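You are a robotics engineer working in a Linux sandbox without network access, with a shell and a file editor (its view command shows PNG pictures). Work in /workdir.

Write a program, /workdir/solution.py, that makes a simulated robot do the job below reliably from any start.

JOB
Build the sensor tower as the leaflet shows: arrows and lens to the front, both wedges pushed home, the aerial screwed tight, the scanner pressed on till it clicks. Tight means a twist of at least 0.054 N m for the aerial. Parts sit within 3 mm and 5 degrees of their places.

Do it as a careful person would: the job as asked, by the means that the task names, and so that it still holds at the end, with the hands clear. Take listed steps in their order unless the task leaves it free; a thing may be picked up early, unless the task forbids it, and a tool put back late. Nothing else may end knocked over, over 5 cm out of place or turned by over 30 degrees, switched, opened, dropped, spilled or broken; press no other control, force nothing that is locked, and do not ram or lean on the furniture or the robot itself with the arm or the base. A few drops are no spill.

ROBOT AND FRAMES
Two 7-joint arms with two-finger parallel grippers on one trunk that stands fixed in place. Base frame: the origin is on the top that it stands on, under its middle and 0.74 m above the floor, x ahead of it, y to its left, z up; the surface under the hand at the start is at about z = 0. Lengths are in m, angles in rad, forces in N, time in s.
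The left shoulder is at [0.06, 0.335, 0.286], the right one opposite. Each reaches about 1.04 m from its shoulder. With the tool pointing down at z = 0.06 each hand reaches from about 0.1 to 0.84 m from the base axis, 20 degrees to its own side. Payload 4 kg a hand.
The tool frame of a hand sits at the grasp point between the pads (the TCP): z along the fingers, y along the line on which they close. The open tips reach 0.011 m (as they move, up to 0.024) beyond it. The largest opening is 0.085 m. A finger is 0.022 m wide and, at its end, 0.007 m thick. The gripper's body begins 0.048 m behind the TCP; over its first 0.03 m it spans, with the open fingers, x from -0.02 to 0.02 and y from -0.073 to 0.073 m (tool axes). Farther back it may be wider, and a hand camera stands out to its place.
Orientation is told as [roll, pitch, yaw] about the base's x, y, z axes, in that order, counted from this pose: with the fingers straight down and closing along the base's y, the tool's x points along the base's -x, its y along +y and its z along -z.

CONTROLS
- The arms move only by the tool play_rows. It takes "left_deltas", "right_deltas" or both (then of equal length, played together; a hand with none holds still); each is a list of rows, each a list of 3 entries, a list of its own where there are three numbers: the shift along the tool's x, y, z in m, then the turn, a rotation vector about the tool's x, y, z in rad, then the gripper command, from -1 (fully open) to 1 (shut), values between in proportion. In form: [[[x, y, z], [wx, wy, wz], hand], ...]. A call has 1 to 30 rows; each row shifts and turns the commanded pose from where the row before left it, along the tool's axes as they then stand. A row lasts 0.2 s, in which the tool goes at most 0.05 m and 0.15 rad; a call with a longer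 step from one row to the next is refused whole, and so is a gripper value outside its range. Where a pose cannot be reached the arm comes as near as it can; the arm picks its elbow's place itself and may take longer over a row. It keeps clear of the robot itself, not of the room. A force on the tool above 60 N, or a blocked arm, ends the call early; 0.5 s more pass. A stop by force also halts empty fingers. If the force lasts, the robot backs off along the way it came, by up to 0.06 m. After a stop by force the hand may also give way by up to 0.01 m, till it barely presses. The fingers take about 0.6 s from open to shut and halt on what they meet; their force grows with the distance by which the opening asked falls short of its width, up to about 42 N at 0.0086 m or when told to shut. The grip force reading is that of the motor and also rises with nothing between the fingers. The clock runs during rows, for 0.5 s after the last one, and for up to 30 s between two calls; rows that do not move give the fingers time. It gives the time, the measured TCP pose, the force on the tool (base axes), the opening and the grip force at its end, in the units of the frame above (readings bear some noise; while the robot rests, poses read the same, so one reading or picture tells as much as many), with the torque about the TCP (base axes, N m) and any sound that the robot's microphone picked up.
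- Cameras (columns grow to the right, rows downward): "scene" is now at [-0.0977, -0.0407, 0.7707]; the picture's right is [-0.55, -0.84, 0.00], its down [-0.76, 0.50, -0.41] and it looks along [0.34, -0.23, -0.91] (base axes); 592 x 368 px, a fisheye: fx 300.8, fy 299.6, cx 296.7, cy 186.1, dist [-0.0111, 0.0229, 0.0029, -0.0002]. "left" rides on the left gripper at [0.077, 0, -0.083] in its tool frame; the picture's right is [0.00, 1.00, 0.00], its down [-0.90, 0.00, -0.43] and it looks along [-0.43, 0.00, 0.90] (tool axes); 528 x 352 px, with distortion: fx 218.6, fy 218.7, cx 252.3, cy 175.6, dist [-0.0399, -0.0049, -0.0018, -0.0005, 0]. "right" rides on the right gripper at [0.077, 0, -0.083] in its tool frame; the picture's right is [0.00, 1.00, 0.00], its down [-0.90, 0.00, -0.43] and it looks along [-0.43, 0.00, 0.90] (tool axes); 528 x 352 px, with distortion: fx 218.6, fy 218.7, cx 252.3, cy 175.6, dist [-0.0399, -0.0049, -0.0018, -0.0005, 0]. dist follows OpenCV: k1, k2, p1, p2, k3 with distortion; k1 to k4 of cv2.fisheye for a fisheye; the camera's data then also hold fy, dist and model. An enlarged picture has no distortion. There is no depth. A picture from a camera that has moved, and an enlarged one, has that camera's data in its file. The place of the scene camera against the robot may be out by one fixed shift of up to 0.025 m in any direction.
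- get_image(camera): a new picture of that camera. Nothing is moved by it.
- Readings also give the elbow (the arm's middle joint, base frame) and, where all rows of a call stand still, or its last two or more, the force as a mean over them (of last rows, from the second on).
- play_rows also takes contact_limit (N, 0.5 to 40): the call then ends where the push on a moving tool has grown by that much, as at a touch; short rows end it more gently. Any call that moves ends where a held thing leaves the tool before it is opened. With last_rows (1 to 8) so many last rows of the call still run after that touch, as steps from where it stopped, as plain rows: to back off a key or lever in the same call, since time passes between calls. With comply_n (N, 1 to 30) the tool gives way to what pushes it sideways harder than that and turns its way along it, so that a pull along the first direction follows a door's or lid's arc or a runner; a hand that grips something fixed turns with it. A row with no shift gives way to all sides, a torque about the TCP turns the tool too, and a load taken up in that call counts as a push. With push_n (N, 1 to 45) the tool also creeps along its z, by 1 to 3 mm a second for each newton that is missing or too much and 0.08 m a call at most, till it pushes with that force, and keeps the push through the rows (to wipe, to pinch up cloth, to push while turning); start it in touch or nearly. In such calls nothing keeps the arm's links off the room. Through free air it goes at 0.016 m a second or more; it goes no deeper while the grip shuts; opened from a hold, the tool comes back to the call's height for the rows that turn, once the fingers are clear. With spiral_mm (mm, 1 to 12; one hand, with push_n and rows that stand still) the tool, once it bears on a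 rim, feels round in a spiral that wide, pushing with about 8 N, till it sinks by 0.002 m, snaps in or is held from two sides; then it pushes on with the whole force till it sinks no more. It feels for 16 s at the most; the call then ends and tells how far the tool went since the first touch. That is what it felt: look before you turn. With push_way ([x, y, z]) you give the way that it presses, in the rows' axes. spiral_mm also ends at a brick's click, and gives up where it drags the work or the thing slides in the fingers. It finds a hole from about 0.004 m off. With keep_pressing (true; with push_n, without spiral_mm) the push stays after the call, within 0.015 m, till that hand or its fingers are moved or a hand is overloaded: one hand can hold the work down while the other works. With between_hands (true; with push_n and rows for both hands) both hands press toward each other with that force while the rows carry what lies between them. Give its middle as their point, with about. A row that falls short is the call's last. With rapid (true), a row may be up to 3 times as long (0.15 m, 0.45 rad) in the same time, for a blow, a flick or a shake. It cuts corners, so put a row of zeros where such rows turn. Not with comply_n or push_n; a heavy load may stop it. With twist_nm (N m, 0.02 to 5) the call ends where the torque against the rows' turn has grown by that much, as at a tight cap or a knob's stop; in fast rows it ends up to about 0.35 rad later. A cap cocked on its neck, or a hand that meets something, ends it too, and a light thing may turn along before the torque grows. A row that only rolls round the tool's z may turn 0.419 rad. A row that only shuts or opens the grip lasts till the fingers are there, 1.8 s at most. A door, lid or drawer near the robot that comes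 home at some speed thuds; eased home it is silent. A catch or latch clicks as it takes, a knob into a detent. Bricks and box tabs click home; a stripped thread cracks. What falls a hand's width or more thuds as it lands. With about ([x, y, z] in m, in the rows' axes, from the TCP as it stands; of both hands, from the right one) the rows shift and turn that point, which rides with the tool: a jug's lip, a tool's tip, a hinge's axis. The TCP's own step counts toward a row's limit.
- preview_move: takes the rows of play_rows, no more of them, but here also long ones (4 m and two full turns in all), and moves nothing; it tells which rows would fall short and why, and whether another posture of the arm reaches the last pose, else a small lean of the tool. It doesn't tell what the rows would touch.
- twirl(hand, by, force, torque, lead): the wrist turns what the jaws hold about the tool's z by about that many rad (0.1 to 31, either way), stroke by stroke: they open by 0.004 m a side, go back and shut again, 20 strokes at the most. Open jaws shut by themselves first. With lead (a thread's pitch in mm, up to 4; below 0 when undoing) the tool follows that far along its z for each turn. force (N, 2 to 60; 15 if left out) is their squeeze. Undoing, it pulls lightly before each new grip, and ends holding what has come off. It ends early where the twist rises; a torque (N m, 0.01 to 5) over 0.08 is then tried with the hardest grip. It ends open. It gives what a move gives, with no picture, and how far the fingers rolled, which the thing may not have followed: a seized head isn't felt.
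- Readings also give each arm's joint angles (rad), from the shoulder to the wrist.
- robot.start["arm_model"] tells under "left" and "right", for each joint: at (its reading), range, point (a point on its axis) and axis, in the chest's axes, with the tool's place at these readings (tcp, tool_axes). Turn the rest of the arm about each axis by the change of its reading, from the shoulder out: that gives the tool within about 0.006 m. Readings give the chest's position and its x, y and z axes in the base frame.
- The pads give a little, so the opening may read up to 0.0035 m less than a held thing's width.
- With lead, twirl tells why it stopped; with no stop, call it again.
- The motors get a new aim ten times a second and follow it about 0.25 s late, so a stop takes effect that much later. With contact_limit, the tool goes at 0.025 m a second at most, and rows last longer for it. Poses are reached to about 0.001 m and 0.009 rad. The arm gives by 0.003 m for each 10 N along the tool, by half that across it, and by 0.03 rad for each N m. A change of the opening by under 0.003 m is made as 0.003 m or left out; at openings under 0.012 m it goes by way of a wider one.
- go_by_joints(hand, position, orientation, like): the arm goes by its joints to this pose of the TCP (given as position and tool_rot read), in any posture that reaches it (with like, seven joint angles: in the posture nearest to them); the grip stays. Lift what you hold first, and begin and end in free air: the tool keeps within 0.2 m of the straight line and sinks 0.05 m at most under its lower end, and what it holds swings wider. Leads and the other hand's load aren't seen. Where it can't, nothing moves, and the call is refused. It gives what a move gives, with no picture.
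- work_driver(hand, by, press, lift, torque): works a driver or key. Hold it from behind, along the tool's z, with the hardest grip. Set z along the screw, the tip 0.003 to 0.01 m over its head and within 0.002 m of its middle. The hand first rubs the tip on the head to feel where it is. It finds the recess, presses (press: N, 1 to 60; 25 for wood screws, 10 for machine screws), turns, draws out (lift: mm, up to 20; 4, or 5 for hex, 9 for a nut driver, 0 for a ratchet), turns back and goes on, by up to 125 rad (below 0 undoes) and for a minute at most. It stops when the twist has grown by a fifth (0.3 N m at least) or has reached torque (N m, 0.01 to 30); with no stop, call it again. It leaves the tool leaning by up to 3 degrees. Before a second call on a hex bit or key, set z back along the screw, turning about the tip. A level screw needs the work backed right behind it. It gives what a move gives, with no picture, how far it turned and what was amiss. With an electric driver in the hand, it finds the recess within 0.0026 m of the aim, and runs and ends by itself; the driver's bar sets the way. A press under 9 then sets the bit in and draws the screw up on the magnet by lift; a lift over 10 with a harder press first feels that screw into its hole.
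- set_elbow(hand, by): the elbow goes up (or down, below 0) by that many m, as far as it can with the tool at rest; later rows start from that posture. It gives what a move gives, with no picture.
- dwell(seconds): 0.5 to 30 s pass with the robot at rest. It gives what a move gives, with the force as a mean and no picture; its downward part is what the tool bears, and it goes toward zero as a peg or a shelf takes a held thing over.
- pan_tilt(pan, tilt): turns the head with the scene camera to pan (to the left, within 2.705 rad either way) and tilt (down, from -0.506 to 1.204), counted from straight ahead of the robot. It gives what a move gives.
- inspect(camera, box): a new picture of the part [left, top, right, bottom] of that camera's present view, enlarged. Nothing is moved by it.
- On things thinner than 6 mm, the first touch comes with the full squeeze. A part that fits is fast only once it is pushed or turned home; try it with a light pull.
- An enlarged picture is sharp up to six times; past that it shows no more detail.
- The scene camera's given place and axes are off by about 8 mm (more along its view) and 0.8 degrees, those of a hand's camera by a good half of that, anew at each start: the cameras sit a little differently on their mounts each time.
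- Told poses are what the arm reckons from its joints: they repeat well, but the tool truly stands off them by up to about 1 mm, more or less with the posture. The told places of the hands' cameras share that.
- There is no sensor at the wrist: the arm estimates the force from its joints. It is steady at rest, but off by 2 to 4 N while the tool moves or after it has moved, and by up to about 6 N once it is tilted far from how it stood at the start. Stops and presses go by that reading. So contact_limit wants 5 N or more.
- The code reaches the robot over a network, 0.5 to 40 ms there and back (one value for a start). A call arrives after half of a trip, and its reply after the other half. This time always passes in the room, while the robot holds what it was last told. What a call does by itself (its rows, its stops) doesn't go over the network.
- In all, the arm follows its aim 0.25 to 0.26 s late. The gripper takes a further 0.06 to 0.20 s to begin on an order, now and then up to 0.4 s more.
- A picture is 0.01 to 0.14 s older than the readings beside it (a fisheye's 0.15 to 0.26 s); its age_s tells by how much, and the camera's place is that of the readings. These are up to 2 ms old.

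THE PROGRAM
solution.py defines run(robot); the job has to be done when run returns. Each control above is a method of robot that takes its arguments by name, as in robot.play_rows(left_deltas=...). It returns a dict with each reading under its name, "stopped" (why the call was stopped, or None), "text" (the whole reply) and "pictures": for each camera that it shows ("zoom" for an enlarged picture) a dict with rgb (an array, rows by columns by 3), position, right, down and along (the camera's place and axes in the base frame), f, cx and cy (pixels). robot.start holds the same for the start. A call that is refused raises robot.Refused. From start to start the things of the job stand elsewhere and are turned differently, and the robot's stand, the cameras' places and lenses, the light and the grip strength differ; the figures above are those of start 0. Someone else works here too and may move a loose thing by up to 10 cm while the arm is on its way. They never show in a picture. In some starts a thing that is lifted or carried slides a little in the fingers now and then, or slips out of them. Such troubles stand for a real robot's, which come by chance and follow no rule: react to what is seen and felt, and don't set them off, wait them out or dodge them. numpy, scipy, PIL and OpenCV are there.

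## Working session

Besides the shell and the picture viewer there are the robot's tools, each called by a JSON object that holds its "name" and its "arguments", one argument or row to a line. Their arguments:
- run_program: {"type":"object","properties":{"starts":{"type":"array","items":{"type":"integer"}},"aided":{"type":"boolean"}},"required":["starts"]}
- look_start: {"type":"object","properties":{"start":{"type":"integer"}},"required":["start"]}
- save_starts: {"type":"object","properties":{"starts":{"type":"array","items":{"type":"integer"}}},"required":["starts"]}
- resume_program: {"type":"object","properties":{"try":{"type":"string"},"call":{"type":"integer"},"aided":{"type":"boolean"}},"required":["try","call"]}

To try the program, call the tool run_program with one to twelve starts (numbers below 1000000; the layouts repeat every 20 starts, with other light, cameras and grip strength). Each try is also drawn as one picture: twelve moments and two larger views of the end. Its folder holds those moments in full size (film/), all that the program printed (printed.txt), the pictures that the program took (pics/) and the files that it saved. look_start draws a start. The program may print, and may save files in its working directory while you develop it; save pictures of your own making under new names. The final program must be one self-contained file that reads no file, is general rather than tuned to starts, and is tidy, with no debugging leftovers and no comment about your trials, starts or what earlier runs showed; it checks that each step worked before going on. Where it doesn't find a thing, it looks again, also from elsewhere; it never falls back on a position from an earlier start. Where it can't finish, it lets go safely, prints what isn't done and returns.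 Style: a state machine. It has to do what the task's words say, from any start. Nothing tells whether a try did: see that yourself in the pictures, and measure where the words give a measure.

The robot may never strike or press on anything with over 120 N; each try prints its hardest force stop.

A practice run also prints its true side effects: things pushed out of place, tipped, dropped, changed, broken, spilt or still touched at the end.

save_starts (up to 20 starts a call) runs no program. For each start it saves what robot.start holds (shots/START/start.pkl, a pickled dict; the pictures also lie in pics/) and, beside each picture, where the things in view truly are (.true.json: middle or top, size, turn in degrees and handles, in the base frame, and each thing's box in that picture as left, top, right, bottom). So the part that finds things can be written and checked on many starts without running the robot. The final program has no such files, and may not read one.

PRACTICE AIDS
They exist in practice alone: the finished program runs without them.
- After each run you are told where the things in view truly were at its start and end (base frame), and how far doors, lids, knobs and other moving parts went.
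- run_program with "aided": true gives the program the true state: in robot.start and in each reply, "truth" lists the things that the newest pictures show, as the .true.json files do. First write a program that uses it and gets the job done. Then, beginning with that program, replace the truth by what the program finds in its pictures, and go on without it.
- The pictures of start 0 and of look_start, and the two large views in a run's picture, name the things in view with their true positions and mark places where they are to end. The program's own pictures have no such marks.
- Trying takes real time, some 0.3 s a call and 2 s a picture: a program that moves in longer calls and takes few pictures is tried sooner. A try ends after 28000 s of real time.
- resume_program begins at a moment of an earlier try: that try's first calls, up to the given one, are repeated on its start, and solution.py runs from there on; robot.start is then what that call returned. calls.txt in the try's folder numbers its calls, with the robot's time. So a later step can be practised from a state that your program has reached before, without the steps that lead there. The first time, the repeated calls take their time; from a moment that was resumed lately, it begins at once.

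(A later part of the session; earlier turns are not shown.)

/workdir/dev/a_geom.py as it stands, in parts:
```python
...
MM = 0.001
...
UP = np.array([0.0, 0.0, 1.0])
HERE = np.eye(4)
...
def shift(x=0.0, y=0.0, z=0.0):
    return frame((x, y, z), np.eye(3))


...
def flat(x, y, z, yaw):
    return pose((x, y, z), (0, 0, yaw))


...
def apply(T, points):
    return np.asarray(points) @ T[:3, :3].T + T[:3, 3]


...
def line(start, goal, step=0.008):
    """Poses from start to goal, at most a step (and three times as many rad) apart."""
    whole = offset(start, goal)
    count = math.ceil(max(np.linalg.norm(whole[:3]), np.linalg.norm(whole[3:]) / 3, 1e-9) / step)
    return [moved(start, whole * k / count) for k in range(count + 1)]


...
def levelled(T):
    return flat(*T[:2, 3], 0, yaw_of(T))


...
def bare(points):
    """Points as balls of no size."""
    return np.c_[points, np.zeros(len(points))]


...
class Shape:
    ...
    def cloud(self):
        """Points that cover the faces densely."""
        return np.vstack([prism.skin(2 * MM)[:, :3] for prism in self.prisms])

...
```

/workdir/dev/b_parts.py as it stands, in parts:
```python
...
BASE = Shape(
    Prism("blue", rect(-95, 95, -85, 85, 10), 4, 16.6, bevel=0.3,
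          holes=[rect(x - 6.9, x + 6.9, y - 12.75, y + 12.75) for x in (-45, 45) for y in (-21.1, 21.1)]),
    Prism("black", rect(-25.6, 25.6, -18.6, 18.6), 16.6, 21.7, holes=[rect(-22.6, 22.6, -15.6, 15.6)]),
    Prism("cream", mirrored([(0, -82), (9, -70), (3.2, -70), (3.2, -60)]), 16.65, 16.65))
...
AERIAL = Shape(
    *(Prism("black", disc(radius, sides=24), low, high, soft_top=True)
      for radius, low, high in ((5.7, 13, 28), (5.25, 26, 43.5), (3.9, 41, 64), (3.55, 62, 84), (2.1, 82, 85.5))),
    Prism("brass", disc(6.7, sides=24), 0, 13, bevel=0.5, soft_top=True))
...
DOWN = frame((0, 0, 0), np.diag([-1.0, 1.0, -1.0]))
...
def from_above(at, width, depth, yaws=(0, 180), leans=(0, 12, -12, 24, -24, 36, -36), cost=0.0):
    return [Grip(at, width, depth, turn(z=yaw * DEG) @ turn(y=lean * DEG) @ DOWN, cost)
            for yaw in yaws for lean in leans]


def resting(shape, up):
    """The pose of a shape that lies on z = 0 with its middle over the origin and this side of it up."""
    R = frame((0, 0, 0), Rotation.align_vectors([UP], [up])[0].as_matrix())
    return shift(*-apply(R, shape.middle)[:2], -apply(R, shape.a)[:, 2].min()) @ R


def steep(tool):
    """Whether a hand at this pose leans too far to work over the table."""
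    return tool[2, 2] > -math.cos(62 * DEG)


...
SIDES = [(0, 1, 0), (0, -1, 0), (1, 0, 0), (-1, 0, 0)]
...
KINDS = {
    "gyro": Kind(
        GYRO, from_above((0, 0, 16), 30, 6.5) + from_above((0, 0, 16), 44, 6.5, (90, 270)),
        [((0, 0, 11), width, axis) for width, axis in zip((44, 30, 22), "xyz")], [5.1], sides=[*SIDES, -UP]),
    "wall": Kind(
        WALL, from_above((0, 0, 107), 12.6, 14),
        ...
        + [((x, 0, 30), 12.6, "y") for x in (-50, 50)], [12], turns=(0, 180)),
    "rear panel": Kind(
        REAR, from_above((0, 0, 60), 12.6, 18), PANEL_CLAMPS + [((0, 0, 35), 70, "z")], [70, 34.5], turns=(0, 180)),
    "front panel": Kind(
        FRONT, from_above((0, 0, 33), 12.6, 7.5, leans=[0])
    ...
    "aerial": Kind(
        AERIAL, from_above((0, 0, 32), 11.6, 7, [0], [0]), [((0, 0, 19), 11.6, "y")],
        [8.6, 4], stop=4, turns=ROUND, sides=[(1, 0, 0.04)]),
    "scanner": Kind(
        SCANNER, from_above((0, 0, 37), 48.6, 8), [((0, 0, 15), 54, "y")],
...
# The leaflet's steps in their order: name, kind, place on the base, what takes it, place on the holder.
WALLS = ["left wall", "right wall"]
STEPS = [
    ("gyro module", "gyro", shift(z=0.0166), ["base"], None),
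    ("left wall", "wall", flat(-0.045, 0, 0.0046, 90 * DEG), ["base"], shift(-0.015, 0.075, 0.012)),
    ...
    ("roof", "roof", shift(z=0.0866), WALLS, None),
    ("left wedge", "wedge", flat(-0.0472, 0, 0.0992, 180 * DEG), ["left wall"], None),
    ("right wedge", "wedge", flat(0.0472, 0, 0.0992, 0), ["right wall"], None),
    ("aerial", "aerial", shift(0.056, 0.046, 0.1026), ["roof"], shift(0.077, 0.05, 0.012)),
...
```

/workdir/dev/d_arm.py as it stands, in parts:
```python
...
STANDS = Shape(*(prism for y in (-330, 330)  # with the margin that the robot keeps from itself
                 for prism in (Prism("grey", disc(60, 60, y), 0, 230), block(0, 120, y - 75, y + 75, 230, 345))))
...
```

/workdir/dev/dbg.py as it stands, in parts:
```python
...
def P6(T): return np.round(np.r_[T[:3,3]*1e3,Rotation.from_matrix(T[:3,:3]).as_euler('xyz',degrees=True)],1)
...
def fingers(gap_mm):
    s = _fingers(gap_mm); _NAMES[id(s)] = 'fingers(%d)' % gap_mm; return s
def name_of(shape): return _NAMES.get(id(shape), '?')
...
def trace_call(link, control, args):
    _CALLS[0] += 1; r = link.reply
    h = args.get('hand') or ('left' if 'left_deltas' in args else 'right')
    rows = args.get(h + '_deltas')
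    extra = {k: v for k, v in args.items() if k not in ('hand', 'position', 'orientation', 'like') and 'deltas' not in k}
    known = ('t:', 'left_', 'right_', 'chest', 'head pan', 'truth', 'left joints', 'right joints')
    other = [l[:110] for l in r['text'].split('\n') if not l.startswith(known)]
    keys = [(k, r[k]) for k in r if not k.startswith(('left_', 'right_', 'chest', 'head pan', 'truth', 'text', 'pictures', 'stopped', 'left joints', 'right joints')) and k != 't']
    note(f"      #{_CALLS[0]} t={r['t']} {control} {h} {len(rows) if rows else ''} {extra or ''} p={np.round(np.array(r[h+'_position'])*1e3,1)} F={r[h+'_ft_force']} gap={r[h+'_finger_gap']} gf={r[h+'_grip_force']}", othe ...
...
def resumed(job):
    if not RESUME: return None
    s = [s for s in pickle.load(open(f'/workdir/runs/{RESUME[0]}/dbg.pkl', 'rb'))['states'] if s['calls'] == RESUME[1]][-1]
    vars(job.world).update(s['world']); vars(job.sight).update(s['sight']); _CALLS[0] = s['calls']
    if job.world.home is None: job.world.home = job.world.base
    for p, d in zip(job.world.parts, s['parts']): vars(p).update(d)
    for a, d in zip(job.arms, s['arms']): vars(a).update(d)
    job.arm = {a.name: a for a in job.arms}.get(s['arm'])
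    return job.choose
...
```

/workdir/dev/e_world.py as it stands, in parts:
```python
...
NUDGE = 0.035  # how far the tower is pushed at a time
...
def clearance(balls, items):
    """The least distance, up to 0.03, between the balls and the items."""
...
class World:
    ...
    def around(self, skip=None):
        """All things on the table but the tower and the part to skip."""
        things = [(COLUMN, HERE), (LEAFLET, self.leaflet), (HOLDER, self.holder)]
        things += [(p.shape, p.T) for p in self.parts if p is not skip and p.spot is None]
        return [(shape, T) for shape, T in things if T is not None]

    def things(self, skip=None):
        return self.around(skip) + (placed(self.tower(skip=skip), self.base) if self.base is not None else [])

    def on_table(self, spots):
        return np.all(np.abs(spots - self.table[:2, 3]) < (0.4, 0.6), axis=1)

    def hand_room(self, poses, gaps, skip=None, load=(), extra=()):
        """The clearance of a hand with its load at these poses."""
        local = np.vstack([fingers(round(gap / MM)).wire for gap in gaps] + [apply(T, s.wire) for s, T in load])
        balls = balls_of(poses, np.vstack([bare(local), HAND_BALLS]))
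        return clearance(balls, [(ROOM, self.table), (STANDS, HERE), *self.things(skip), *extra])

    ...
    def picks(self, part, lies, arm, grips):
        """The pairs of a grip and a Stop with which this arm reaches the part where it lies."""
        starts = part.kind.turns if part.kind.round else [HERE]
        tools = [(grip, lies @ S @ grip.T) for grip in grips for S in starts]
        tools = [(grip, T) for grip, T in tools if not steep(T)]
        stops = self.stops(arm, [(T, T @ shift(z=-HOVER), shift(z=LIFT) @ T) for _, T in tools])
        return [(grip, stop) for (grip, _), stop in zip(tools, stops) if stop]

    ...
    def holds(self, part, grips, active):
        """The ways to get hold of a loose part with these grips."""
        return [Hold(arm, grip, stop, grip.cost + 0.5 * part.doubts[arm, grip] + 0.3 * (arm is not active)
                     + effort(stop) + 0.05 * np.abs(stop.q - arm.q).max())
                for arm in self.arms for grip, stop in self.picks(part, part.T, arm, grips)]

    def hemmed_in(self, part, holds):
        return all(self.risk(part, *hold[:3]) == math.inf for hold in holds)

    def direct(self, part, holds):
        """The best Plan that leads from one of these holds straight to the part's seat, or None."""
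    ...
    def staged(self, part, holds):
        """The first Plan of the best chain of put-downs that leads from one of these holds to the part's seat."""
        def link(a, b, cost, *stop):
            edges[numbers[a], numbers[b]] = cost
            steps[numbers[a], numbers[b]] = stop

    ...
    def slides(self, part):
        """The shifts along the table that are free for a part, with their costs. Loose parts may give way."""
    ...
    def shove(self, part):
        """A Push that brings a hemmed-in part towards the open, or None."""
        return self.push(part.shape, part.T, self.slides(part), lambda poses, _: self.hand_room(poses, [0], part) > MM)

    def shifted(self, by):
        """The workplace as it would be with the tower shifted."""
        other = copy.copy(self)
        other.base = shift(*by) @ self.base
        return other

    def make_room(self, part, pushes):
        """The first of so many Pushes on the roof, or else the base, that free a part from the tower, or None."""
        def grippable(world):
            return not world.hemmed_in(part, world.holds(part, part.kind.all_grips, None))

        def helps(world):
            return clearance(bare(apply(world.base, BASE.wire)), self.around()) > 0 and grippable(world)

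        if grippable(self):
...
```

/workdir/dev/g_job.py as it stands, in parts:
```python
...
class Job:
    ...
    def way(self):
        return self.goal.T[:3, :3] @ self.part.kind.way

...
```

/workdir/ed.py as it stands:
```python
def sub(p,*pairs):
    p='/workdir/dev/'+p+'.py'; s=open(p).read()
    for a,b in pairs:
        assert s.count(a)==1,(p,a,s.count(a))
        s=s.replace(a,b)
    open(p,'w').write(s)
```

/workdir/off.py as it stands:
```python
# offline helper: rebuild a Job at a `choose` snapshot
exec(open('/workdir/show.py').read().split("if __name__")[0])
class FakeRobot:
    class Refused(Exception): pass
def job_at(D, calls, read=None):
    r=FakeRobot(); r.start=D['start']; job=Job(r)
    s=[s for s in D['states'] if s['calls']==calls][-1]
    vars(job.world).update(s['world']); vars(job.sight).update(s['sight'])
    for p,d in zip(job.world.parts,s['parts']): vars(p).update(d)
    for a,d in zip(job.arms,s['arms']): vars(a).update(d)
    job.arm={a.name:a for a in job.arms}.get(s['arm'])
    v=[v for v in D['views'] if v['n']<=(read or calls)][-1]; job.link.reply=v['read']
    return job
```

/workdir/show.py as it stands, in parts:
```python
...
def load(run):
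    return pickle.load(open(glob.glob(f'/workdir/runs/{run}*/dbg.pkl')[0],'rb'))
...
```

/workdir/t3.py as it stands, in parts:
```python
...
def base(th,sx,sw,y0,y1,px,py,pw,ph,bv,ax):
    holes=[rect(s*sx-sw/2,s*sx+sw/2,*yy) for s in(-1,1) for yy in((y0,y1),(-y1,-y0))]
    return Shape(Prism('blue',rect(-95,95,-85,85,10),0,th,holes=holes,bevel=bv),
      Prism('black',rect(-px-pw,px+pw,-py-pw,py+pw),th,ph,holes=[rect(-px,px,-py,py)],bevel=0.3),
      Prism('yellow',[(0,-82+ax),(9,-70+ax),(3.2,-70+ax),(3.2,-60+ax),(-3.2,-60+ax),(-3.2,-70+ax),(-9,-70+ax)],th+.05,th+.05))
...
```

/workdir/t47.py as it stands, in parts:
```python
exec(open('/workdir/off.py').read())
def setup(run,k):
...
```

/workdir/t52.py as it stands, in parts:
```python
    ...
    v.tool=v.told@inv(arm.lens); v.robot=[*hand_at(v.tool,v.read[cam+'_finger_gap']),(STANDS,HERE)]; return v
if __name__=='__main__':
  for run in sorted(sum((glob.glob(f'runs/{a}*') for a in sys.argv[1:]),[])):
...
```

```bash
cd /workdir && nproc && free -g | head -2 && grep -n -B8 -A3 "^!!" runs/047_start213/notes.txt | cut -c1-170 | tail -16; python - <<'EOF'
exec(open('ed.py').read())
sub('dbg', ('    if job.world.home is None: job.world.home = job.world.base\n',''))
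EOF
cat > mc.py <<'EOF'
# Monte Carlo of the planner after a drop. usage: mc.py SEED COUNT [parts]
import os; os.environ['OMP_NUM_THREADS']=os.environ['OPENBLAS_NUM_THREADS']='1'
exec(open('/workdir/off.py').read())
import time
cv2.setNumThreads(1)
if not os.path.exists('/workdir/mc_states.pkl'):
    out={}
    for run in sorted(glob.glob('/workdir/runs/0[234][0-9]_start*/dbg.pkl')):
        name=run.split('/')[-2]; lay=int(name.split('start')[1])%20
        if lay in out or int(name[:3]) not in (28,29,38,45): continue
        D=pickle.load(open(run,'rb')); first={}
        for s in D['states']:
            k=next((i for i,p in enumerate(s['parts']) if not p['done']),None)
            if k is not None and k not in first and s['parts'][k]['T'] is not None: first[k]=s
        if len(first)==11:
            st={k:v for k,v in D['start'].items()}
            out[lay]=dict(start=st,states=list(first.values()),views=[dict(n=0,read={k:v for k,v in st.items() if k!='pictures'})])
    pickle.dump(out,open('/workdir/mc_states.pkl','wb')); print(sorted(out))
ALL=pickle.load(open('/workdir/mc_states.pkl','rb'))
UPS={'gyro module':[UP,-UP,*SIDES],'left wall':SIDES[:2],'right wall':SIDES[:2],'rear panel':SIDES[:2],'front panel':SIDES[:2],
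 'camera':[UP,-UP,*SIDES[1:],(0,.9,.42)],'roof':[UP,UP,(0.14,0,-1),(0,.18,-1)],'left wedge':[*SIDES[:2],*SIDES[:2],UP,SIDES[3]],'right wedge':[*SIDES[:2],*SIDES[:2],UP,SIDES[3]],
 'aerial':[(1,0,.04)],'scanner':[UP,-UP,(1,0,0)]}
def case(seed,ks=range(11)):
    rng=np.random.default_rng(seed); lay=rng.choice(sorted(ALL)); k=rng.choice(list(ks)); D=ALL[lay]
    job=job_at(D,D['states'][k]['calls']); w=job.world; part=w.parts[k]
    for a in job.arms: job.link.reply[f'{a.name}_joint angles']=a.PARKED.copy()
    a,b=apply(part.T,part.shape.middle),apply(w.base@part.seat,part.shape.middle); part.berth=None
    for _ in range(3000):
        p=a+(b-a)*rng.uniform()+rng.normal(0,.06 if part.kind.round else .04,3); ups=UPS[part.name]
        T=flat(p[0],p[1],0,rng.uniform(0,6.3))@resting(part.shape,ups[rng.integers(len(ups))])
        if clearance(bare(apply(T,part.shape.cloud[::5])),[(STANDS,HERE),*w.things(part)])>0.0005 and w.on_table(p[None,:2])[0]: break
    part.T=T; return lay,job,part
def solve(job,part):
    w=job.world; log=[]
    for _ in range(8):
        if w.direct(part,w.holds(part,part.kind.grips,None)): return log+['direct']
        if w.staged(part,w.holds(part,part.kind.all_grips,None)): return log+['staged']
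        p=w.make_room(part,1) or w.shove(part) or w.make_room(part,2) or w.make_room(part,3)
        if p is None: return log+['DEAD']
        if p.shape is part.shape: part.T=shift(*p.by)@part.T; log.append('shove')
        else: w.base=shift(*p.by)@w.base; log.append('tower')
    return log+['LOOP']
if __name__=='__main__' and len(sys.argv)>2 and 'mc.py' in sys.argv[0]:
    for seed in range(int(sys.argv[1]),int(sys.argv[1])+int(sys.argv[2])):
        lay,job,part=case(seed,eval(sys.argv[3]) if len(sys.argv)>3 else range(11)); T=part.T; t=time.time()
        try: r=solve(job,part)
        except Exception as e: r=['ERROR',repr(e)]
        print(seed,lay,part.name.replace(' ','_'),np.round(apply(T,part.shape.middle)[:2],3),'up',np.round(T[2,:3],1)+0,'|',*r,round(time.time()-t),flush=True)
EOF
python mc.py 0 3
```

```text
2
               total        used        free      shared  buff/cache   available
Mem:               3           0           3           0           0           3
477-      guess 0.78 0.78 [-0.42 -0.31 -0.38 -0.51 -0.14 -0.21]
478-   held 0.78 [-0.42 -0.31 -0.38 -0.51 -0.14 -0.21]
479-      #635 view right f=529
480-   tower 0.9 [-0.09 -0.48 -0.24 -0.14 -0.21  0.16]
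481-   mates 0.94 [-0.18  0.24  0.    0.01  0.01 -0.39]
482-      #636 t=1280.0 play_rows right 1  p=[442.7   7.2 174.4] F=[1.5, -1.8, 0.0] gap=0.0128 gf=34.2   
483-      error [ 0.4  -0.11  0.13 -0.04 -0.15  0.06]
484-      #637 t=1282.7 play_rows right 9 {'contact_limit': 7} p=[442.5   7.3 133.4] F=[1.0, -0.2, 2.2] gap=0.0128 gf=33.9 ['stopped in row 9 (right hand): the force on t
485:!! the hand was stopped: stopped in row 9 (right hand): the force on the tool changed by as much as was asked; the commanded pose now lies on the row's line, as far a
486-      truth tower base [0.351, 0.006, 0.011] 1.0 0 [0.0, 0.022]
487-      truth wedge [0.304, 0.006, 0.112] -179.0 0 [0.099, 0.125]
488-      truth wedge [0.426, 0.007, 0.113] 0.0 2 [0.099, 0.127]
[0, 1, 2, 3, 4, 5, 6, 7, 8, 9, 10, 11, 12, 13, 14, 15, 16, 17, 18, 19]
0 17 left_wedge [ 0.25 -0.11] up [ 0. -1.  0.] | staged 10
1 9 camera [ 0.19 -0.01] up [-1.  0.  0.] | staged 12
2 16 right_wall [0.27 0.13] up [0. 1. 0.] | DEAD 40
```

```bash
cd /workdir && python - <<'EOF'
s=open('mc.py').read()
s=s.replace("for _ in range(3000):","for i in range(3000):").replace("rng.normal(0,.06 if part.kind.round else .04,3)","rng.normal(0,(.06 if part.kind.round else .04)+i*2e-4,3)")
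open('mc.py','w').write(s)
EOF
(timeout 2400 python mc.py 1000 400 > mc_a.txt 2>&1 &) ; timeout 2400 python mc.py 2000 400 > mc_b.txt 2>&1; echo done
```

```text
Still running in the background as job /tmp/bash_jobs.1000/8748d2e893eb (pid 12513).
```

```bash
cd /workdir && cat mc_a.txt mc_b.txt | awk -F'|' '{n=split($2,a," "); print a[n-1]}' | sort | uniq -c; grep -h -E "DEAD|LOOP|ERROR|shove|tower" mc_a.txt mc_b.txt | cut -c1-140
```

```text
      2 DEAD
     15 direct
     86 staged
1015 11 rear_panel [0.15 0.41] up [ 0. -1.  0.] | shove shove shove shove shove shove shove DEAD 638
2002 16 aerial [0.33 0.22] up [1. 0. 0.] | tower staged 21
2006 3 aerial [0.26 0.16] up [1. 0. 0.] | tower staged 31
2043 8 aerial [0.45 0.14] up [1. 0. 0.] | tower staged 23
2056 10 aerial [0.35 0.19] up [1. 0. 0.] | shove DEAD 112
```

```bash
cd /workdir; cat mc_a.txt mc_b.txt | awk -F'|' '{n=split($2,a," "); print a[n-1]}' | sort | uniq -c; grep -h -E "DEAD|LOOP|ERROR|shove|tower" mc_a.txt mc_b.txt | cut -c1-140
```

```text
      3 DEAD
     38 direct
    208 staged
1015 11 rear_panel [0.15 0.41] up [ 0. -1.  0.] | shove shove shove shove shove shove shove DEAD 638
1033 11 aerial [0.37 0.13] up [1. 0. 0.] | tower staged 37
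1041 17 aerial [0.4  0.02] up [1. 0. 0.] | tower staged 30
1085 11 aerial [0.38 0.15] up [1. 0. 0.] | DEAD 65
1097 1 camera [0.07 0.02] up [ 0. -1.  0.] | shove staged 35
2002 16 aerial [0.33 0.22] up [1. 0. 0.] | tower staged 21
2006 3 aerial [0.26 0.16] up [1. 0. 0.] | tower staged 31
2043 8 aerial [0.45 0.14] up [1. 0. 0.] | tower staged 23
2056 10 aerial [0.35 0.19] up [1. 0. 0.] | shove DEAD 112
2084 11 aerial [0.41 0.16] up [1. 0. 0.] | shove staged 40
2107 12 rear_panel [0.45 0.07] up [0. 1. 0.] | shove staged 61
```

```bash
cd /workdir && cat > t66.py <<'EOF'
exec(open('mc.py').read().split("if __name__=='__main__' and")[0])
def plot(w,part,extra=()):
    im=np.full((700,700,3),255,np.uint8); f=lambda p:(np.c_[350-(p[:,1]-0.05)*900,620-p[:,0]*900]).astype(int)
    for (s,T),c in [(x,(120,120,120)) for x in [(STANDS,HERE),*w.things(part)]]+[((part.shape,part.T),(0,0,255))]+[(x,(0,160,0)) for x in extra]:
        for a,b in zip(f(apply(T,s.a)),f(apply(T,s.b))): cv2.line(im,tuple(map(int,a)),tuple(map(int,b)),c,1)
    return im
if __name__=='__main__' and 't66' in sys.argv[0]:
  ims=[]
  for seed in map(int,sys.argv[1:]):
    lay,job,part=case(seed); w=job.world
    holds=w.holds(part,part.kind.all_grips,None); S=list(w.slides(part))
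    print(seed,part.name,len(holds),'holds, hemmed',w.hemmed_in(part,holds),len(S),'slides', 'base',P6(w.base))
    for n in (1,2,3):
      print('  ',n,[(np.round(way[:2],1).tolist(),round(float(clearance(bare(apply(o.base, BASE.wire)), w.around())),3),'H' if o.hemmed_in(part,o.holds(part,part.kind.all_grips,None)) else 'free') for way in np.array(SIDES) @ levelled(w.base)[:3, :3].T for o in [w.shifted(n*NUDGE*way)]])
    ims.append(plot(w,part))
  cv2.imwrite('m.png',cv2.resize(np.hstack(ims),None,fx=.75,fy=.75,interpolation=cv2.INTER_AREA))
EOF
python t66.py 1085 2056 1015
```

```text
1085 aerial 260 holds, hemmed True 39 slides base [296.1  22.1   0.8   0.2  -0.   -0.1]
   1 [([0.0, 1.0], 0.001, 'H'), ([-0.0, -1.0], 0.03, 'H'), ([1.0, -0.0], 0.008, 'H'), ([-1.0, 0.0], 0.024, 'H')]
   2 [([0.0, 1.0], -0.005, 'H'), ([-0.0, -1.0], 0.03, 'H'), ([1.0, -0.0], -0.017, 'H'), ([-1.0, 0.0], 0.016, 'H')]
   3 [([0.0, 1.0], -0.005, 'H'), ([-0.0, -1.0], 0.03, 'H'), ([1.0, -0.0], -0.018, 'H'), ([-1.0, 0.0], -0.005, 'H')]
2056 aerial 248 holds, hemmed True 146 slides base [328.3  82.5   1.1   0.2   0.   87.4]
   1 [([-1.0, 0.0], 0.008, 'H'), ([1.0, -0.0], 0.008, 'H'), ([0.0, 1.0], -0.005, 'H'), ([-0.0, -1.0], 0.03, 'H')]
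   2 [([-1.0, 0.0], 0.004, 'H'), ([1.0, -0.0], 0.0, 'H'), ([0.0, 1.0], -0.005, 'H'), ([-0.0, -1.0], 0.03, 'H')]
   3 [([-1.0, 0.0], -0.005, 'H'), ([1.0, -0.0], -0.017, 'H'), ([0.0, 1.0], -0.005, 'H'), ([-0.0, -1.0], 0.03, 'H')]
1015 rear panel 72 holds, hemmed True 856 slides base [296.5  22.2  -0.    0.    0.    0. ]
   1 [([-0.0, 1.0], 0.029, 'H'), ([0.0, -1.0], 0.03, 'H'), ([1.0, 0.0], 0.007, 'H'), ([-1.0, -0.0], -0.0, 'H')]
   2 [([-0.0, 1.0], -0.004, 'H'), ([0.0, -1.0], 0.0, 'H'), ([1.0, 0.0], -0.017, 'H'), ([-1.0, -0.0], -0.007, 'H')]
   3 [([-0.0, 1.0], -0.004, 'H'), ([0.0, -1.0], -0.004, 'H'), ([1.0, 0.0], -0.017, 'H'), ([-1.0, -0.0], -0.006, 'H')]
```

View /workdir/m.png

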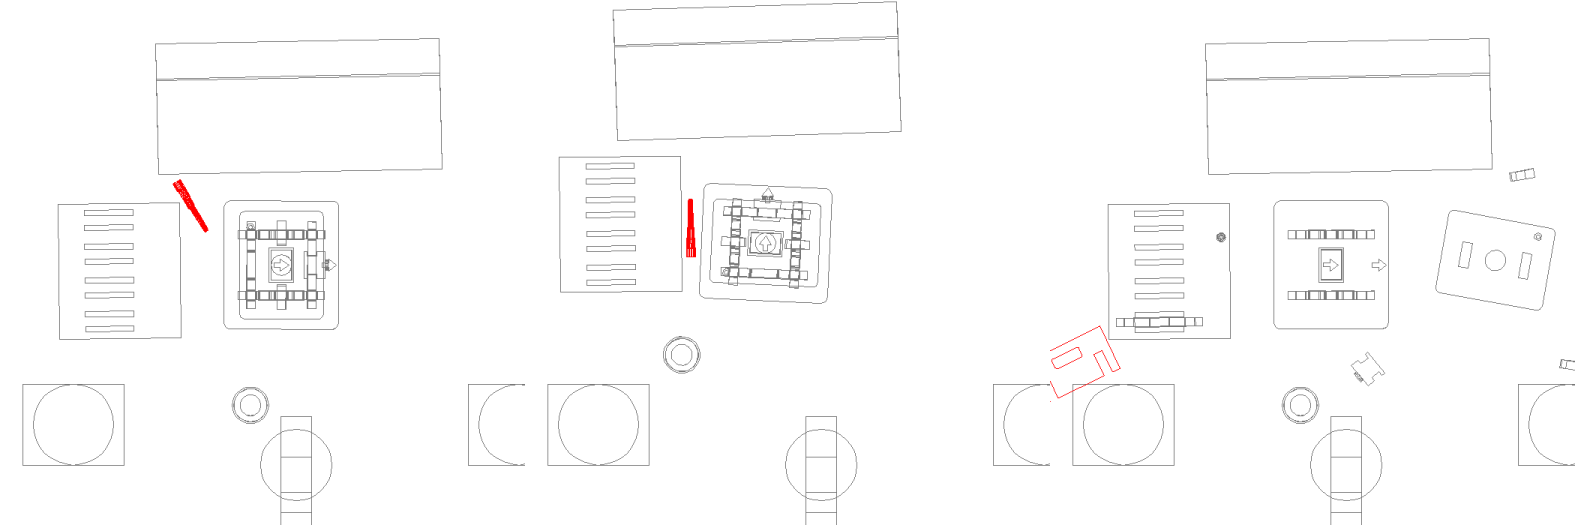

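```bash
cd /workdir && python - <<'EOF'
exec(open('ed.py').read())
sub('b_parts', ('''        AERIAL, from_above((0, 0, 32), 11.6, 7, [0], [0]), [((0, 0, 19), 11.6, "y")],
''','''        AERIAL, from_above((0, 0, 32), 11.6, 7, [0], [0]),
        [((0, 0, z), width, "y") for z, width in ((19, 11.6), (40, 10.5), (58, 7.8), (76, 7.1))],
'''))
sub('e_world', ('''            return clearance(bare(apply(world.base, BASE.wire)), self.around()) > 0 and grippable(world)
''','''            return (clearance(bare(apply(world.base, BASE.wire)), self.around()) > 0
                    and (grippable(world) or pushes > 1 and world.shove(part)))
'''))
EOF
python - <<'EOF'
exec(open('/workdir/off.py').read())
k=KINDS['aerial']; c=collections.defaultdict(list)
for g in k.all_grips: c[round(g.width/MM,1)].append((round(g.cost,2),np.round(g.touch/MM).tolist(),round(math.degrees(math.acos(-g.T[2,2])))))
for w,v in c.items(): print(w,len(v),v[:24:2])
EOF
(python mc.py 1085 1 &); python mc.py 2056 1
```

```text
11.6 27 [(0.0, [0.0, 0.0, 32.0], 0), (np.float64(0.78), [0.0, 0.0, 19.0], 0), (np.float64(1.07), [4.0, -0.0, 16.0], 30), (np.float64(1.18), [4.0, -0.0, 15.0], 45), (np.float64(0.95), [3.0, -0.0, 15.0], 60), (np.float64(0.84), [-1.0, 0.0, 24.0], 75), (np.float64(0.76), [-0.0, 0.0, 24.0], 90), (np.float64(0.82), [1.0, 0.0, 24.0], 105), (np.float64(0.82), [-1.0, -0.0, 24.0], 105), (np.float64(0.76), [-0.0, -0.0, 24.0], 90), (np.float64(0.84), [1.0, -0.0, 24.0], 75), (np.float64(0.95), [-3.0, 0.0, 15.0], 60)]
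10.5 40 [(np.float64(0.74), [-5.0, 0.0, 40.0], 0), (np.float64(0.89), [0.0, 0.0, 40.0], 15), (np.float64(1.32), [3.0, 0.0, 36.0], 60), (np.float64(0.84), [1.0, 0.0, 35.0], 75), (np.float64(0.71), [0.0, 0.0, 35.0], 90), (np.float64(0.74), [-1.0, 0.0, 35.0], 105), (np.float64(1.02), [0.0, 0.0, 40.0], 120), (np.float64(0.92), [-4.0, 0.0, 36.0], 135), (np.float64(0.84), [0.0, 0.0, 40.0], 150), (np.float64(0.54), [0.0, 0.0, 40.0], 165), (np.float64(0.58), [0.0, 0.0, 40.0], 180), (np.float64(0.54), [0.0, 0.0, 40.0], 165)]
7.8 42 [(np.float64(0.66), [0.0, 0.0, 58.0], 0), (np.float64(0.6), [0.0, 0.0, 58.0], 15), (np.float64(1.24), [4.0, 0.0, 56.0], 30), (np.float64(1.24), [4.0, 0.0, 54.0], 45), (np.float64(1.18), [3.0, 0.0, 54.0], 60), (np.float64(0.84), [0.0, 0.0, 58.0], 75), (np.float64(0.73), [0.0, 0.0, 58.0], 90), (np.float64(0.82), [0.0, 0.0, 58.0], 105), (np.float64(1.18), [0.0, 0.0, 58.0], 120), (np.float64(1.18), [4.0, 0.0, 62.0], 135), (np.float64(1.02), [4.0, 0.0, 60.0], 150), (np.float64(1.02), [-4.0, 0.0, 60.0], 150)]
7.1 42 [(np.float64(0.76), [0.0, 0.0, 76.0], 0), (np.float64(0.84), [0.0, 0.0, 76.0], 15), (np.float64(1.24), [4.0, 0.0, 72.0], 45), (np.float64(1.18), [3.0, 0.0, 72.0], 60), (np.float64(0.89), [1.0, 0.0, 71.0], 75), (np.float64(0.71), [0.0, 0.0, 76.0], 90), (np.float64(0.8), [-1.0, 0.0, 71.0], 105), (np.float64(1.18), [-2.0, 0.0, 72.0], 120), (np.float64(1.18), [0.0, 0.0, 76.0], 135), (np.float64(1.02), [0.0, 0.0, 76.0], 150), (np.float64(0.64), [5.0, 0.0, 77.0], 165), (np.float64(0.64), [-5.0, 0.0, 77.0], 165)]
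1085 11 aerial [0.38 0.15] up [1. 0. 0.] | staged 41
Still running in the background as job /tmp/bash_jobs.1000/d33cee226039 (pid 13298).
```

```bash
cd /workdir && cat /tmp/bash_jobs.1000/d33cee226039/stdout | tail -1; kill -- -$(cat /tmp/bash_jobs.1000/d33cee226039/pid); cat > t67.py <<'EOF'
exec(open('t66.py').read().split("if __name__=='__main__' and 't66'")[0])
lay,job,part=case(int(sys.argv[1])); w=job.world; ims=[]
def T_(f,*a):
    t=time.time(); r=f(*a); print('   ',f.__name__,a[1:] if f.__name__=='make_room' else '',bool(r),round(time.time()-t,1),flush=True); return r
for _ in range(int(sys.argv[2])):
    if T_(w.direct,part,w.holds(part,part.kind.grips,None)): break
    h=T_(w.holds,part,part.kind.all_grips,None); print('    hemmed',T_(w.hemmed_in,part,h))
    if T_(w.staged,part,h): break
    p=T_(w.make_room,part,1) or T_(w.shove,part) or T_(w.make_room,part,2) or T_(w.make_room,part,3)
    if p is None: break
    print(name_of(p.shape),np.round(p.by,3),P6(p.start.T@DOWN),flush=True)
    ims.append(plot(w,part,[(fingers(0),p.start.T),(fingers(0),p.end)]))
    if p.shape is part.shape: part.T=shift(*p.by)@part.T
    else: w.base=shift(*p.by)@w.base
ims.append(plot(w,part)); cv2.imwrite('m.png',cv2.resize(np.hstack(ims[:4]),None,fx=.6,fy=.6,interpolation=cv2.INTER_AREA))
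EOF
timeout 550 python t67.py 2056 2
```

```text
1085 11 aerial [0.38 0.15] up [1. 0. 0.] | staged 41
    direct  False 0.0
    holds  True 0.6
    hemmed_in  True 29.3
    hemmed True
    staged  False 28.7
    make_room (1,) False 112.6
    shove  True 1.0
AERIAL [-0.03  0.    0.  ] [ 417.7  188.3   29.7  -13.2   -1.2 -102.3]
    direct  False 0.0
    holds  True 0.6
    hemmed_in  True 29.3
    hemmed True
    staged  False 29.4
    make_room (1,) False 113.7
    shove  False 11.4
    make_room (2,) True 141.3
ROOF [-0.   -0.04  0.  ] [ 338.9  189.6  117.4   17.1   -5.7 -175.7]
```

```bash
cd /workdir && python - <<'EOF'
exec(open('ed.py').read())
sub('e_world', ('''        tools = [(grip, T) for grip, T in tools if not steep(T)]
''','''        tools = [(grip, T) for grip, T in tools if not steep(T) and self.hand_room([T], [grip.width], part) > 0]
'''))
EOF
timeout 560 python t67.py 2056 4
```

```text
    direct  False 0.0
    holds  True 2.5
    hemmed_in  True 0.0
    hemmed True
    staged  False 0.0
    make_room (1,) False 10.5
    shove  True 1.0
AERIAL [-0.03  0.    0.  ] [ 417.7  188.3   29.7  -13.2   -1.2 -102.3]
    direct  False 0.0
    holds  False 2.6
    hemmed_in  True 0.0
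    hemmed True
    staged  False 0.0
    make_room (1,) False 10.3
    shove  False 10.7
    make_room (2,) True 48.1
ROOF [-0.   -0.04  0.  ] [ 338.9  189.6  117.4   17.1   -5.7 -175.7]
    direct  False 0.0
    holds  True 2.3
    hemmed_in  True 0.3
    hemmed True
    staged  False 0.3
    make_room (1,) False 12.8
    shove  True 18.0
AERIAL [0.04 0.01 0.  ] [ 255.2  183.7   29.2    6.2    6.8 -111.2]
    direct  False 0.0
    holds  False 2.2
    hemmed_in  True 0.0
    hemmed True
    staged  False 0.0
    make_room (1,) False 11.0
    shove  False 22.7
    make_room (2,) True 99.6
ROOF [-0.   -0.04  0.  ] [336.2 154.9 117.5 -19.3   6.1 -10.6]
```

```bash
cd /workdir && ls && cat build.py && cat dev/dbg.py && wc -l dev/*.py
```

```text
audit.py
bak
build.py
bx.py
cal0.pkl
cases.txt
dev
e.py
ed.py
m.png
m2.png
mc.py
mc_a.txt
mc_b.txt
mc_states.pkl
mont.py
nv.py
o1.txt
o2.txt
off.py
pics
runs
sheet.py
shots
show.py
solution.py
start0
t1.py
t10.py
t11.py
t12.py
t13.py
t2.py
t20.py
t21.py
t22.py
t23.py
t24.py
t25.py
t26.py
t27.py
t28.py
t3.py
t30.py
t31.py
t32.py
t33.py
t34.py
t35.py
t36.py
t37.py
t38.py
t39.py
t4.py
t40.py
t41.py
t42.py
t43.py
t44.py
t45.py
t46.py
t47.py
t48.py
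t49.py
t5.py
t50.py
t51.py
t52.py
t53.py
t6.py
t60.py
t61.py
t62.py
t63.py
t64.py
t65.py
t66.py
t67.py
t7.py
t8.py
t9.py
tab.py
th.py
tv.py
unused.py
import sys,re
mods=['hdr','a_geom','b_parts','c_vision','d_arm','e_world','f_sight','g_job']
src=''.join(open(f'/workdir/dev/{m}.py').read() for m in mods)
if 'final' in sys.argv:
    src=''.join(l for l in src.splitlines(True) if not l.rstrip().endswith('#DBG'))
else:
    dbg=open('/workdir/dev/dbg.py').read()
    opts=[a for a in sys.argv[1:] if a.startswith('{')]; sys.argv=[a for a in sys.argv if not a.startswith('{')]
    if opts: dbg=dbg.replace('DROPS = {}','DROPS = '+opts[0])
    if len(sys.argv)>2: dbg=dbg.replace('RESUME = None',f'RESUME = ("{sys.argv[1]}", {sys.argv[2]})')
    src+='\n\n'+dbg
open('/workdir/solution.py','w').write(src)
compile(src,'s','exec'); print(len(src.splitlines()),'lines')
def draw(view, items, hiders=(), scale=2, gain=1.5):
    im = np.uint8(np.clip(255 * (view.rgb[..., ::-1] / 255) ** (1 / gain), 0, 255))
    im = cv2.resize(im, None, fx=scale, fy=scale, interpolation=cv2.INTER_CUBIC)
    if items:
        point,_,_,rim = view.edges(items, hiders, 5)
        for (u, v), r in zip(view.project(point), rim):
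            cv2.circle(im, (int(((u + .5) * scale - .5) * 16), int(((v + .5) * scale - .5) * 16)), 14, (0, 255, 0) if r else (0, 0, 255), -1, cv2.LINE_AA, 4)
    return im
def tile(ims,cols,fx=1,out='m.png'):
    h=max(i.shape[0] for i in ims); w=max(i.shape[1] for i in ims)
    ims=[cv2.copyMakeBorder(i,0,h-i.shape[0],0,w-i.shape[1],0) for i in ims]; ims+=[ims[0]*0]*(-len(ims)%cols)
    cv2.imwrite(out,cv2.resize(np.vstack([np.hstack(ims[i:i+cols]) for i in range(0,len(ims),cols)]),None,fx=fx,fy=fx,interpolation=cv2.INTER_AREA))
def P6(T): return np.round(np.r_[T[:3,3]*1e3,Rotation.from_matrix(T[:3,:3]).as_euler('xyz',degrees=True)],1)
def O6(A,B):
    o=offset(A,B); return np.round(np.r_[o[:3]*1e3,o[3:]/DEG],2)
np.set_printoptions(suppress=True,precision=2,linewidth=170)
import pickle, os, time
_LOG = []; _HELD = []; _VIEWS = []; _FITS = []; _STATES = []; _CALLS = [0]
_NAMES = {id(v): k for k, v in list(globals().items()) if isinstance(v, Shape)}
_NAMES.update({id(v): 'MARKS[%s]' % _NAMES[id(k)] for k, v in MARKS.items()})
_fingers = fingers
def fingers(gap_mm):
    s = _fingers(gap_mm); _NAMES[id(s)] = 'fingers(%d)' % gap_mm; return s
def name_of(shape): return _NAMES.get(id(shape), '?')
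def note(*a):
    line = ' '.join(str(x) for x in a).replace('np.float64', '').replace('np.float32', '')
    if _LOG is not None and os.environ.get('OFFLINE'): print(line)
    else: open('notes.txt', 'a').write(line + '\n')
def trace_call(link, control, args):
    _CALLS[0] += 1; r = link.reply
    h = args.get('hand') or ('left' if 'left_deltas' in args else 'right')
    rows = args.get(h + '_deltas')
    extra = {k: v for k, v in args.items() if k not in ('hand', 'position', 'orientation', 'like') and 'deltas' not in k}
    known = ('t:', 'left_', 'right_', 'chest', 'head pan', 'truth', 'left joints', 'right joints')
    other = [l[:110] for l in r['text'].split('\n') if not l.startswith(known)]
    keys = [(k, r[k]) for k in r if not k.startswith(('left_', 'right_', 'chest', 'head pan', 'truth', 'text', 'pictures', 'stopped', 'left joints', 'right joints')) and k != 't']
    note(f"      #{_CALLS[0]} t={r['t']} {control} {h} {len(rows) if rows else ''} {extra or ''} p={np.round(np.array(r[h+'_position'])*1e3,1)} F={r[h+'_ft_force']} gap={r[h+'_finger_gap']} gf={r[h+'_grip_force']}", other or '', keys or '', list(r.get('pictures', {})) or '')
def trace_view(link, camera, view, reply):
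    _CALLS[0] += 1; view.number = _CALLS[0]
    _VIEWS.append(dict(n=view.number, camera=camera, told=view.told, T=view.T, f=view.f, centre=view.centre, rgb=np.uint8(view.rgb), truth=reply.get("truth"), read={k: v for k, v in link.reply.items() if k not in ('pictures', 'text', 'arm_model')}))
    note(f"      #{_CALLS[0]} view {camera} f={view.f:.0f}")
_fit = fit
def fit(views, items, start, slack, reach, hiders=()):
    found = _fit(views, items, start, slack, reach, hiders)
    nm = lambda its: [(name_of(s), T) for s, T in its]
    if len(views) == 1 and len(_FITS) < 6000: _FITS.append(dict(n=getattr(views[0], 'number', 0), items=nm(items), start=start, slack=slack, reach=reach, hiders=nm([*hiders, *views[0].robot]), T=found.T, support=found.support))
    return found
_HUNTS = []
def trace_heap(found): note('   heap', np.round(sorted([s for s, _ in found])[::-1][:40:4], 2))
_hunt = Sight.hunt
def _traced_hunt(self, views, part, centre, reach):
    global _FITS
    nm = lambda its: [(name_of(s), T) for s, T in its]
    keep, _FITS = _FITS, []
    score, T = _hunt(self, views, part, centre, reach); _FITS = keep
    _HUNTS.append(dict(views=[v.number for v in views], robot=[nm(v.robot) for v in views], name=part.name, centre=centre, reach=reach, things=nm(self.world.things(part)), base=self.world.base, T=T))
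    truth = [v for v in _VIEWS if v['n'] == views[0].number and v['truth']]
    if truth: note('   found', T is not None and np.round(apply(T, part.shape.middle) * 1e3), T is not None and round(lean_of(T) / DEG), 'truth', [(t['centre'], t['tilt']) for t in truth[0]['truth'] if part.name.split()[-1] in t['name'] and 'holder' not in t['name']])
    return score, T
Sight.hunt = _traced_hunt
DROPS = {}
def _induce(job, where):
    """test aid: lets the part fall at a chance moment"""
    plan = getattr(job, '_drops', None)
    if plan is None:
        rng = job._rng = np.random.default_rng(int(abs(job.world.base[0, 3]) * 1e4) + DROPS.get('seed', 0))
        plan = job._drops = {p.name: rng.choice(DROPS.get('where', ['lift', 'carry', 'carry', 'lower', 'lower'])) for p in job.world.parts if rng.random() < DROPS.get(p.name.split()[-1], DROPS.get('p', 0))}
        note('drop plan', plan)
    if plan.get(job.part.name) != where: return
    del plan[job.part.name]; rng, arm = job._rng, job.arm
    if where == 'lift': job.ease((shift(z=rng.uniform(0.015, 0.05)) @ arm.aim, 0.004), limit=15)
    if where == 'carry':
        load = [(job.part.shape, job.hold)]
        path = [arm.q] + job.world.route(arm, job.world.posture(arm, job.goal.over @ inv(job.hold), job.plan.place.swivel), arm.gap, job.part, load)
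        L = np.array([np.abs(b - a)[:4].max() for a, b in zip(path, path[1:])]); k = rng.choice(len(L), p=L / L.sum())
        for q in path[1:k + 1] + [path[k] + (path[k + 1] - path[k]) * rng.uniform(0.1, 1)]: job.swing(arm, q)
    if where == 'lower':
        job.measure(); P = line(job.goal.over, job.goal.near, 0.001); job.ease((P[rng.integers(len(P))] @ inv(job.hold), 0.005))
    arm.set_gap(job.plan.grip.width + 0.012); arm.stand(3); arm.set_gap(0)
    raise Trouble(f'INDUCED drop of the {job.part.name} in {where}')
def _mislead(job, where):
    """test aid: acts as if the base or the holder had been moved"""
    w, rng = job.world, job._rng
    def free(T, shape, others):
        return clearance(bare(apply(T, shape.wire)), [o for o in others if o[0] is not TABLE]) > 0.005
    if where == 'carry' and job.goal.turn is not None and job.part.name in DROPS.get('base', ()) and not getattr(job.part, '_m', 0):
        job.part._m = 1
        for _ in range(200):
            a = rng.uniform(0, 6.3); d = rng.uniform(0.02, 0.1)
            T = shift(d * math.cos(a), d * math.sin(a)) @ w.base @ turn(z=rng.normal(0, 0.1))
            if free(T, BASE, w.around(job.part)) and w.posture(job.arm, T @ inv(w.base) @ job.goal.over @ inv(job.hold)) is not None:
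                note('!! MISLED base', O6(w.base, T)); w.base = T; job.goal = w.seat(job.part, job.goal.turn, T); break
def _wrap(name):
    plain = getattr(Job, name)
    def state(self):
        if DROPS: _induce(self, name); _mislead(self, name)
        return plain(self)
    state.__name__ = name; setattr(Job, name, state)
for _n in ('lift', 'carry', 'lower'): _wrap(_n)
def _snapshot(job):
    w = job.world
    return dict(calls=_CALLS[0], world={k: getattr(w, k) for k in ('table', 'leaflet', 'holder', 'base')},
                parts=[{k: v for k, v in vars(p).items() if k not in ('kind', 'shape', 'seat', 'mates', 'doubts')} for p in w.parts],
                arms=[dict(aim=a.aim, mount=a.mount, grip=a.grip, lens=a.lens) for a in job.arms], arm=job.arm and job.arm.name,
                sight=dict(head=job.sight.head, mount=job.sight.mount))
def trace_state(job, state):
    note(f"== {state.__name__} {job.part and job.part.name} call {_CALLS[0]} t={job.link.reply['t']}")
    if state.__name__ == 'choose': _STATES.append(_snapshot(job))
def resumed(job):
    if not RESUME: return None
    s = [s for s in pickle.load(open(f'/workdir/runs/{RESUME[0]}/dbg.pkl', 'rb'))['states'] if s['calls'] == RESUME[1]][-1]
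    vars(job.world).update(s['world']); vars(job.sight).update(s['sight']); _CALLS[0] = s['calls']
    for p, d in zip(job.world.parts, s['parts']): vars(p).update(d)
    for a, d in zip(job.arms, s['arms']): vars(a).update(d)
    job.arm = {a.name: a for a in job.arms}.get(s['arm'])
    return job.choose
def trace_held(view, arm, part, hold, touch, hiders):
    _HELD.append(dict(n=view.number, name=part.name, tool=view.tool, gap=arm.gap, hold=hold, touch=touch, hiders=[(name_of(s), T) for s, T in hiders + view.robot]))
def trace_trouble(job, trouble):
    if not isinstance(trouble, Trouble):
        import traceback; note(traceback.format_exc())
    try:
        t = job.link.robot.start.get('truth') is not None and job.link.robot.get_image(camera='scene')['truth']
        if t:
            _CALLS[0] += 1
            for x in (t['things'] if isinstance(t, dict) else t):
                if job.part is None or job.part.name.split()[-1] in x['name'] or 'base' in x['name']: note('      truth', x['name'], x['centre'], x['yaw'], x['tilt'], x['foot_top_z'])
    except Exception as e: note('truth failed', e)
RESUME = None
_run = run
def run(robot):
    first = dict(robot.start)
    if RESUME:
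        first = pickle.load(open(f'/workdir/runs/{RESUME[0]}/dbg.pkl', 'rb'))['start']
        for k in ('arm_model', 'pictures'): robot.start[k] = first[k]
    t = time.process_time()
    try: _run(robot)
    finally:
        pickle.dump(dict(views=_VIEWS, fits=_FITS, states=_STATES, held=_HELD, hunts=_HUNTS, start=first), open('dbg.pkl', 'wb'))
        print('calls', _CALLS[0], 'cpu %.0f' % (time.process_time() - t))
_trace_call = trace_call
def trace_call(link, control, args):
    _trace_call(link, control, args)
    if DROPS.get('watch') and control in ('go_by_joints', 'play_rows'):
        seen = []
        for cam in ('scene', args.get('hand') or ('left' if 'left_deltas' in args else 'right')):
            t = link.robot.get_image(camera=cam)['truth']
            seen += [(x['centre'], x['yaw']) for x in (t['things'] if isinstance(t, dict) else t) if 'base' in x['name']]
            if seen: break
        note('   base', seen[:1], np.round(link.reply['left_joint angles'], 2), np.round(link.reply['right_joint angles'], 2))
        if _CALLS[0] > DROPS['watch']: raise SystemExit
   279 dev/a_geom.py
   200 dev/b_parts.py
   317 dev/c_vision.py
   186 dev/d_arm.py
   151 dev/dbg.py
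    32 dev/e1.py
    36 dev/e2.py
    46 dev/e3.py
    63 dev/e4.py
     8 dev/e5.py
    43 dev/e6.py
   438 dev/e_world.py
   329 dev/f_sight.py
   488 dev/g_job.py
    26 dev/hdr.py
    42 dev/kin0.py
    56 dev/lib0.py
    29 dev/meas.py
    92 dev/vis1.py
    14 dev/x1.py
    15 dev/x2.py
    34 dev/x3.py
    15 dev/x4.py
  2939 total
```

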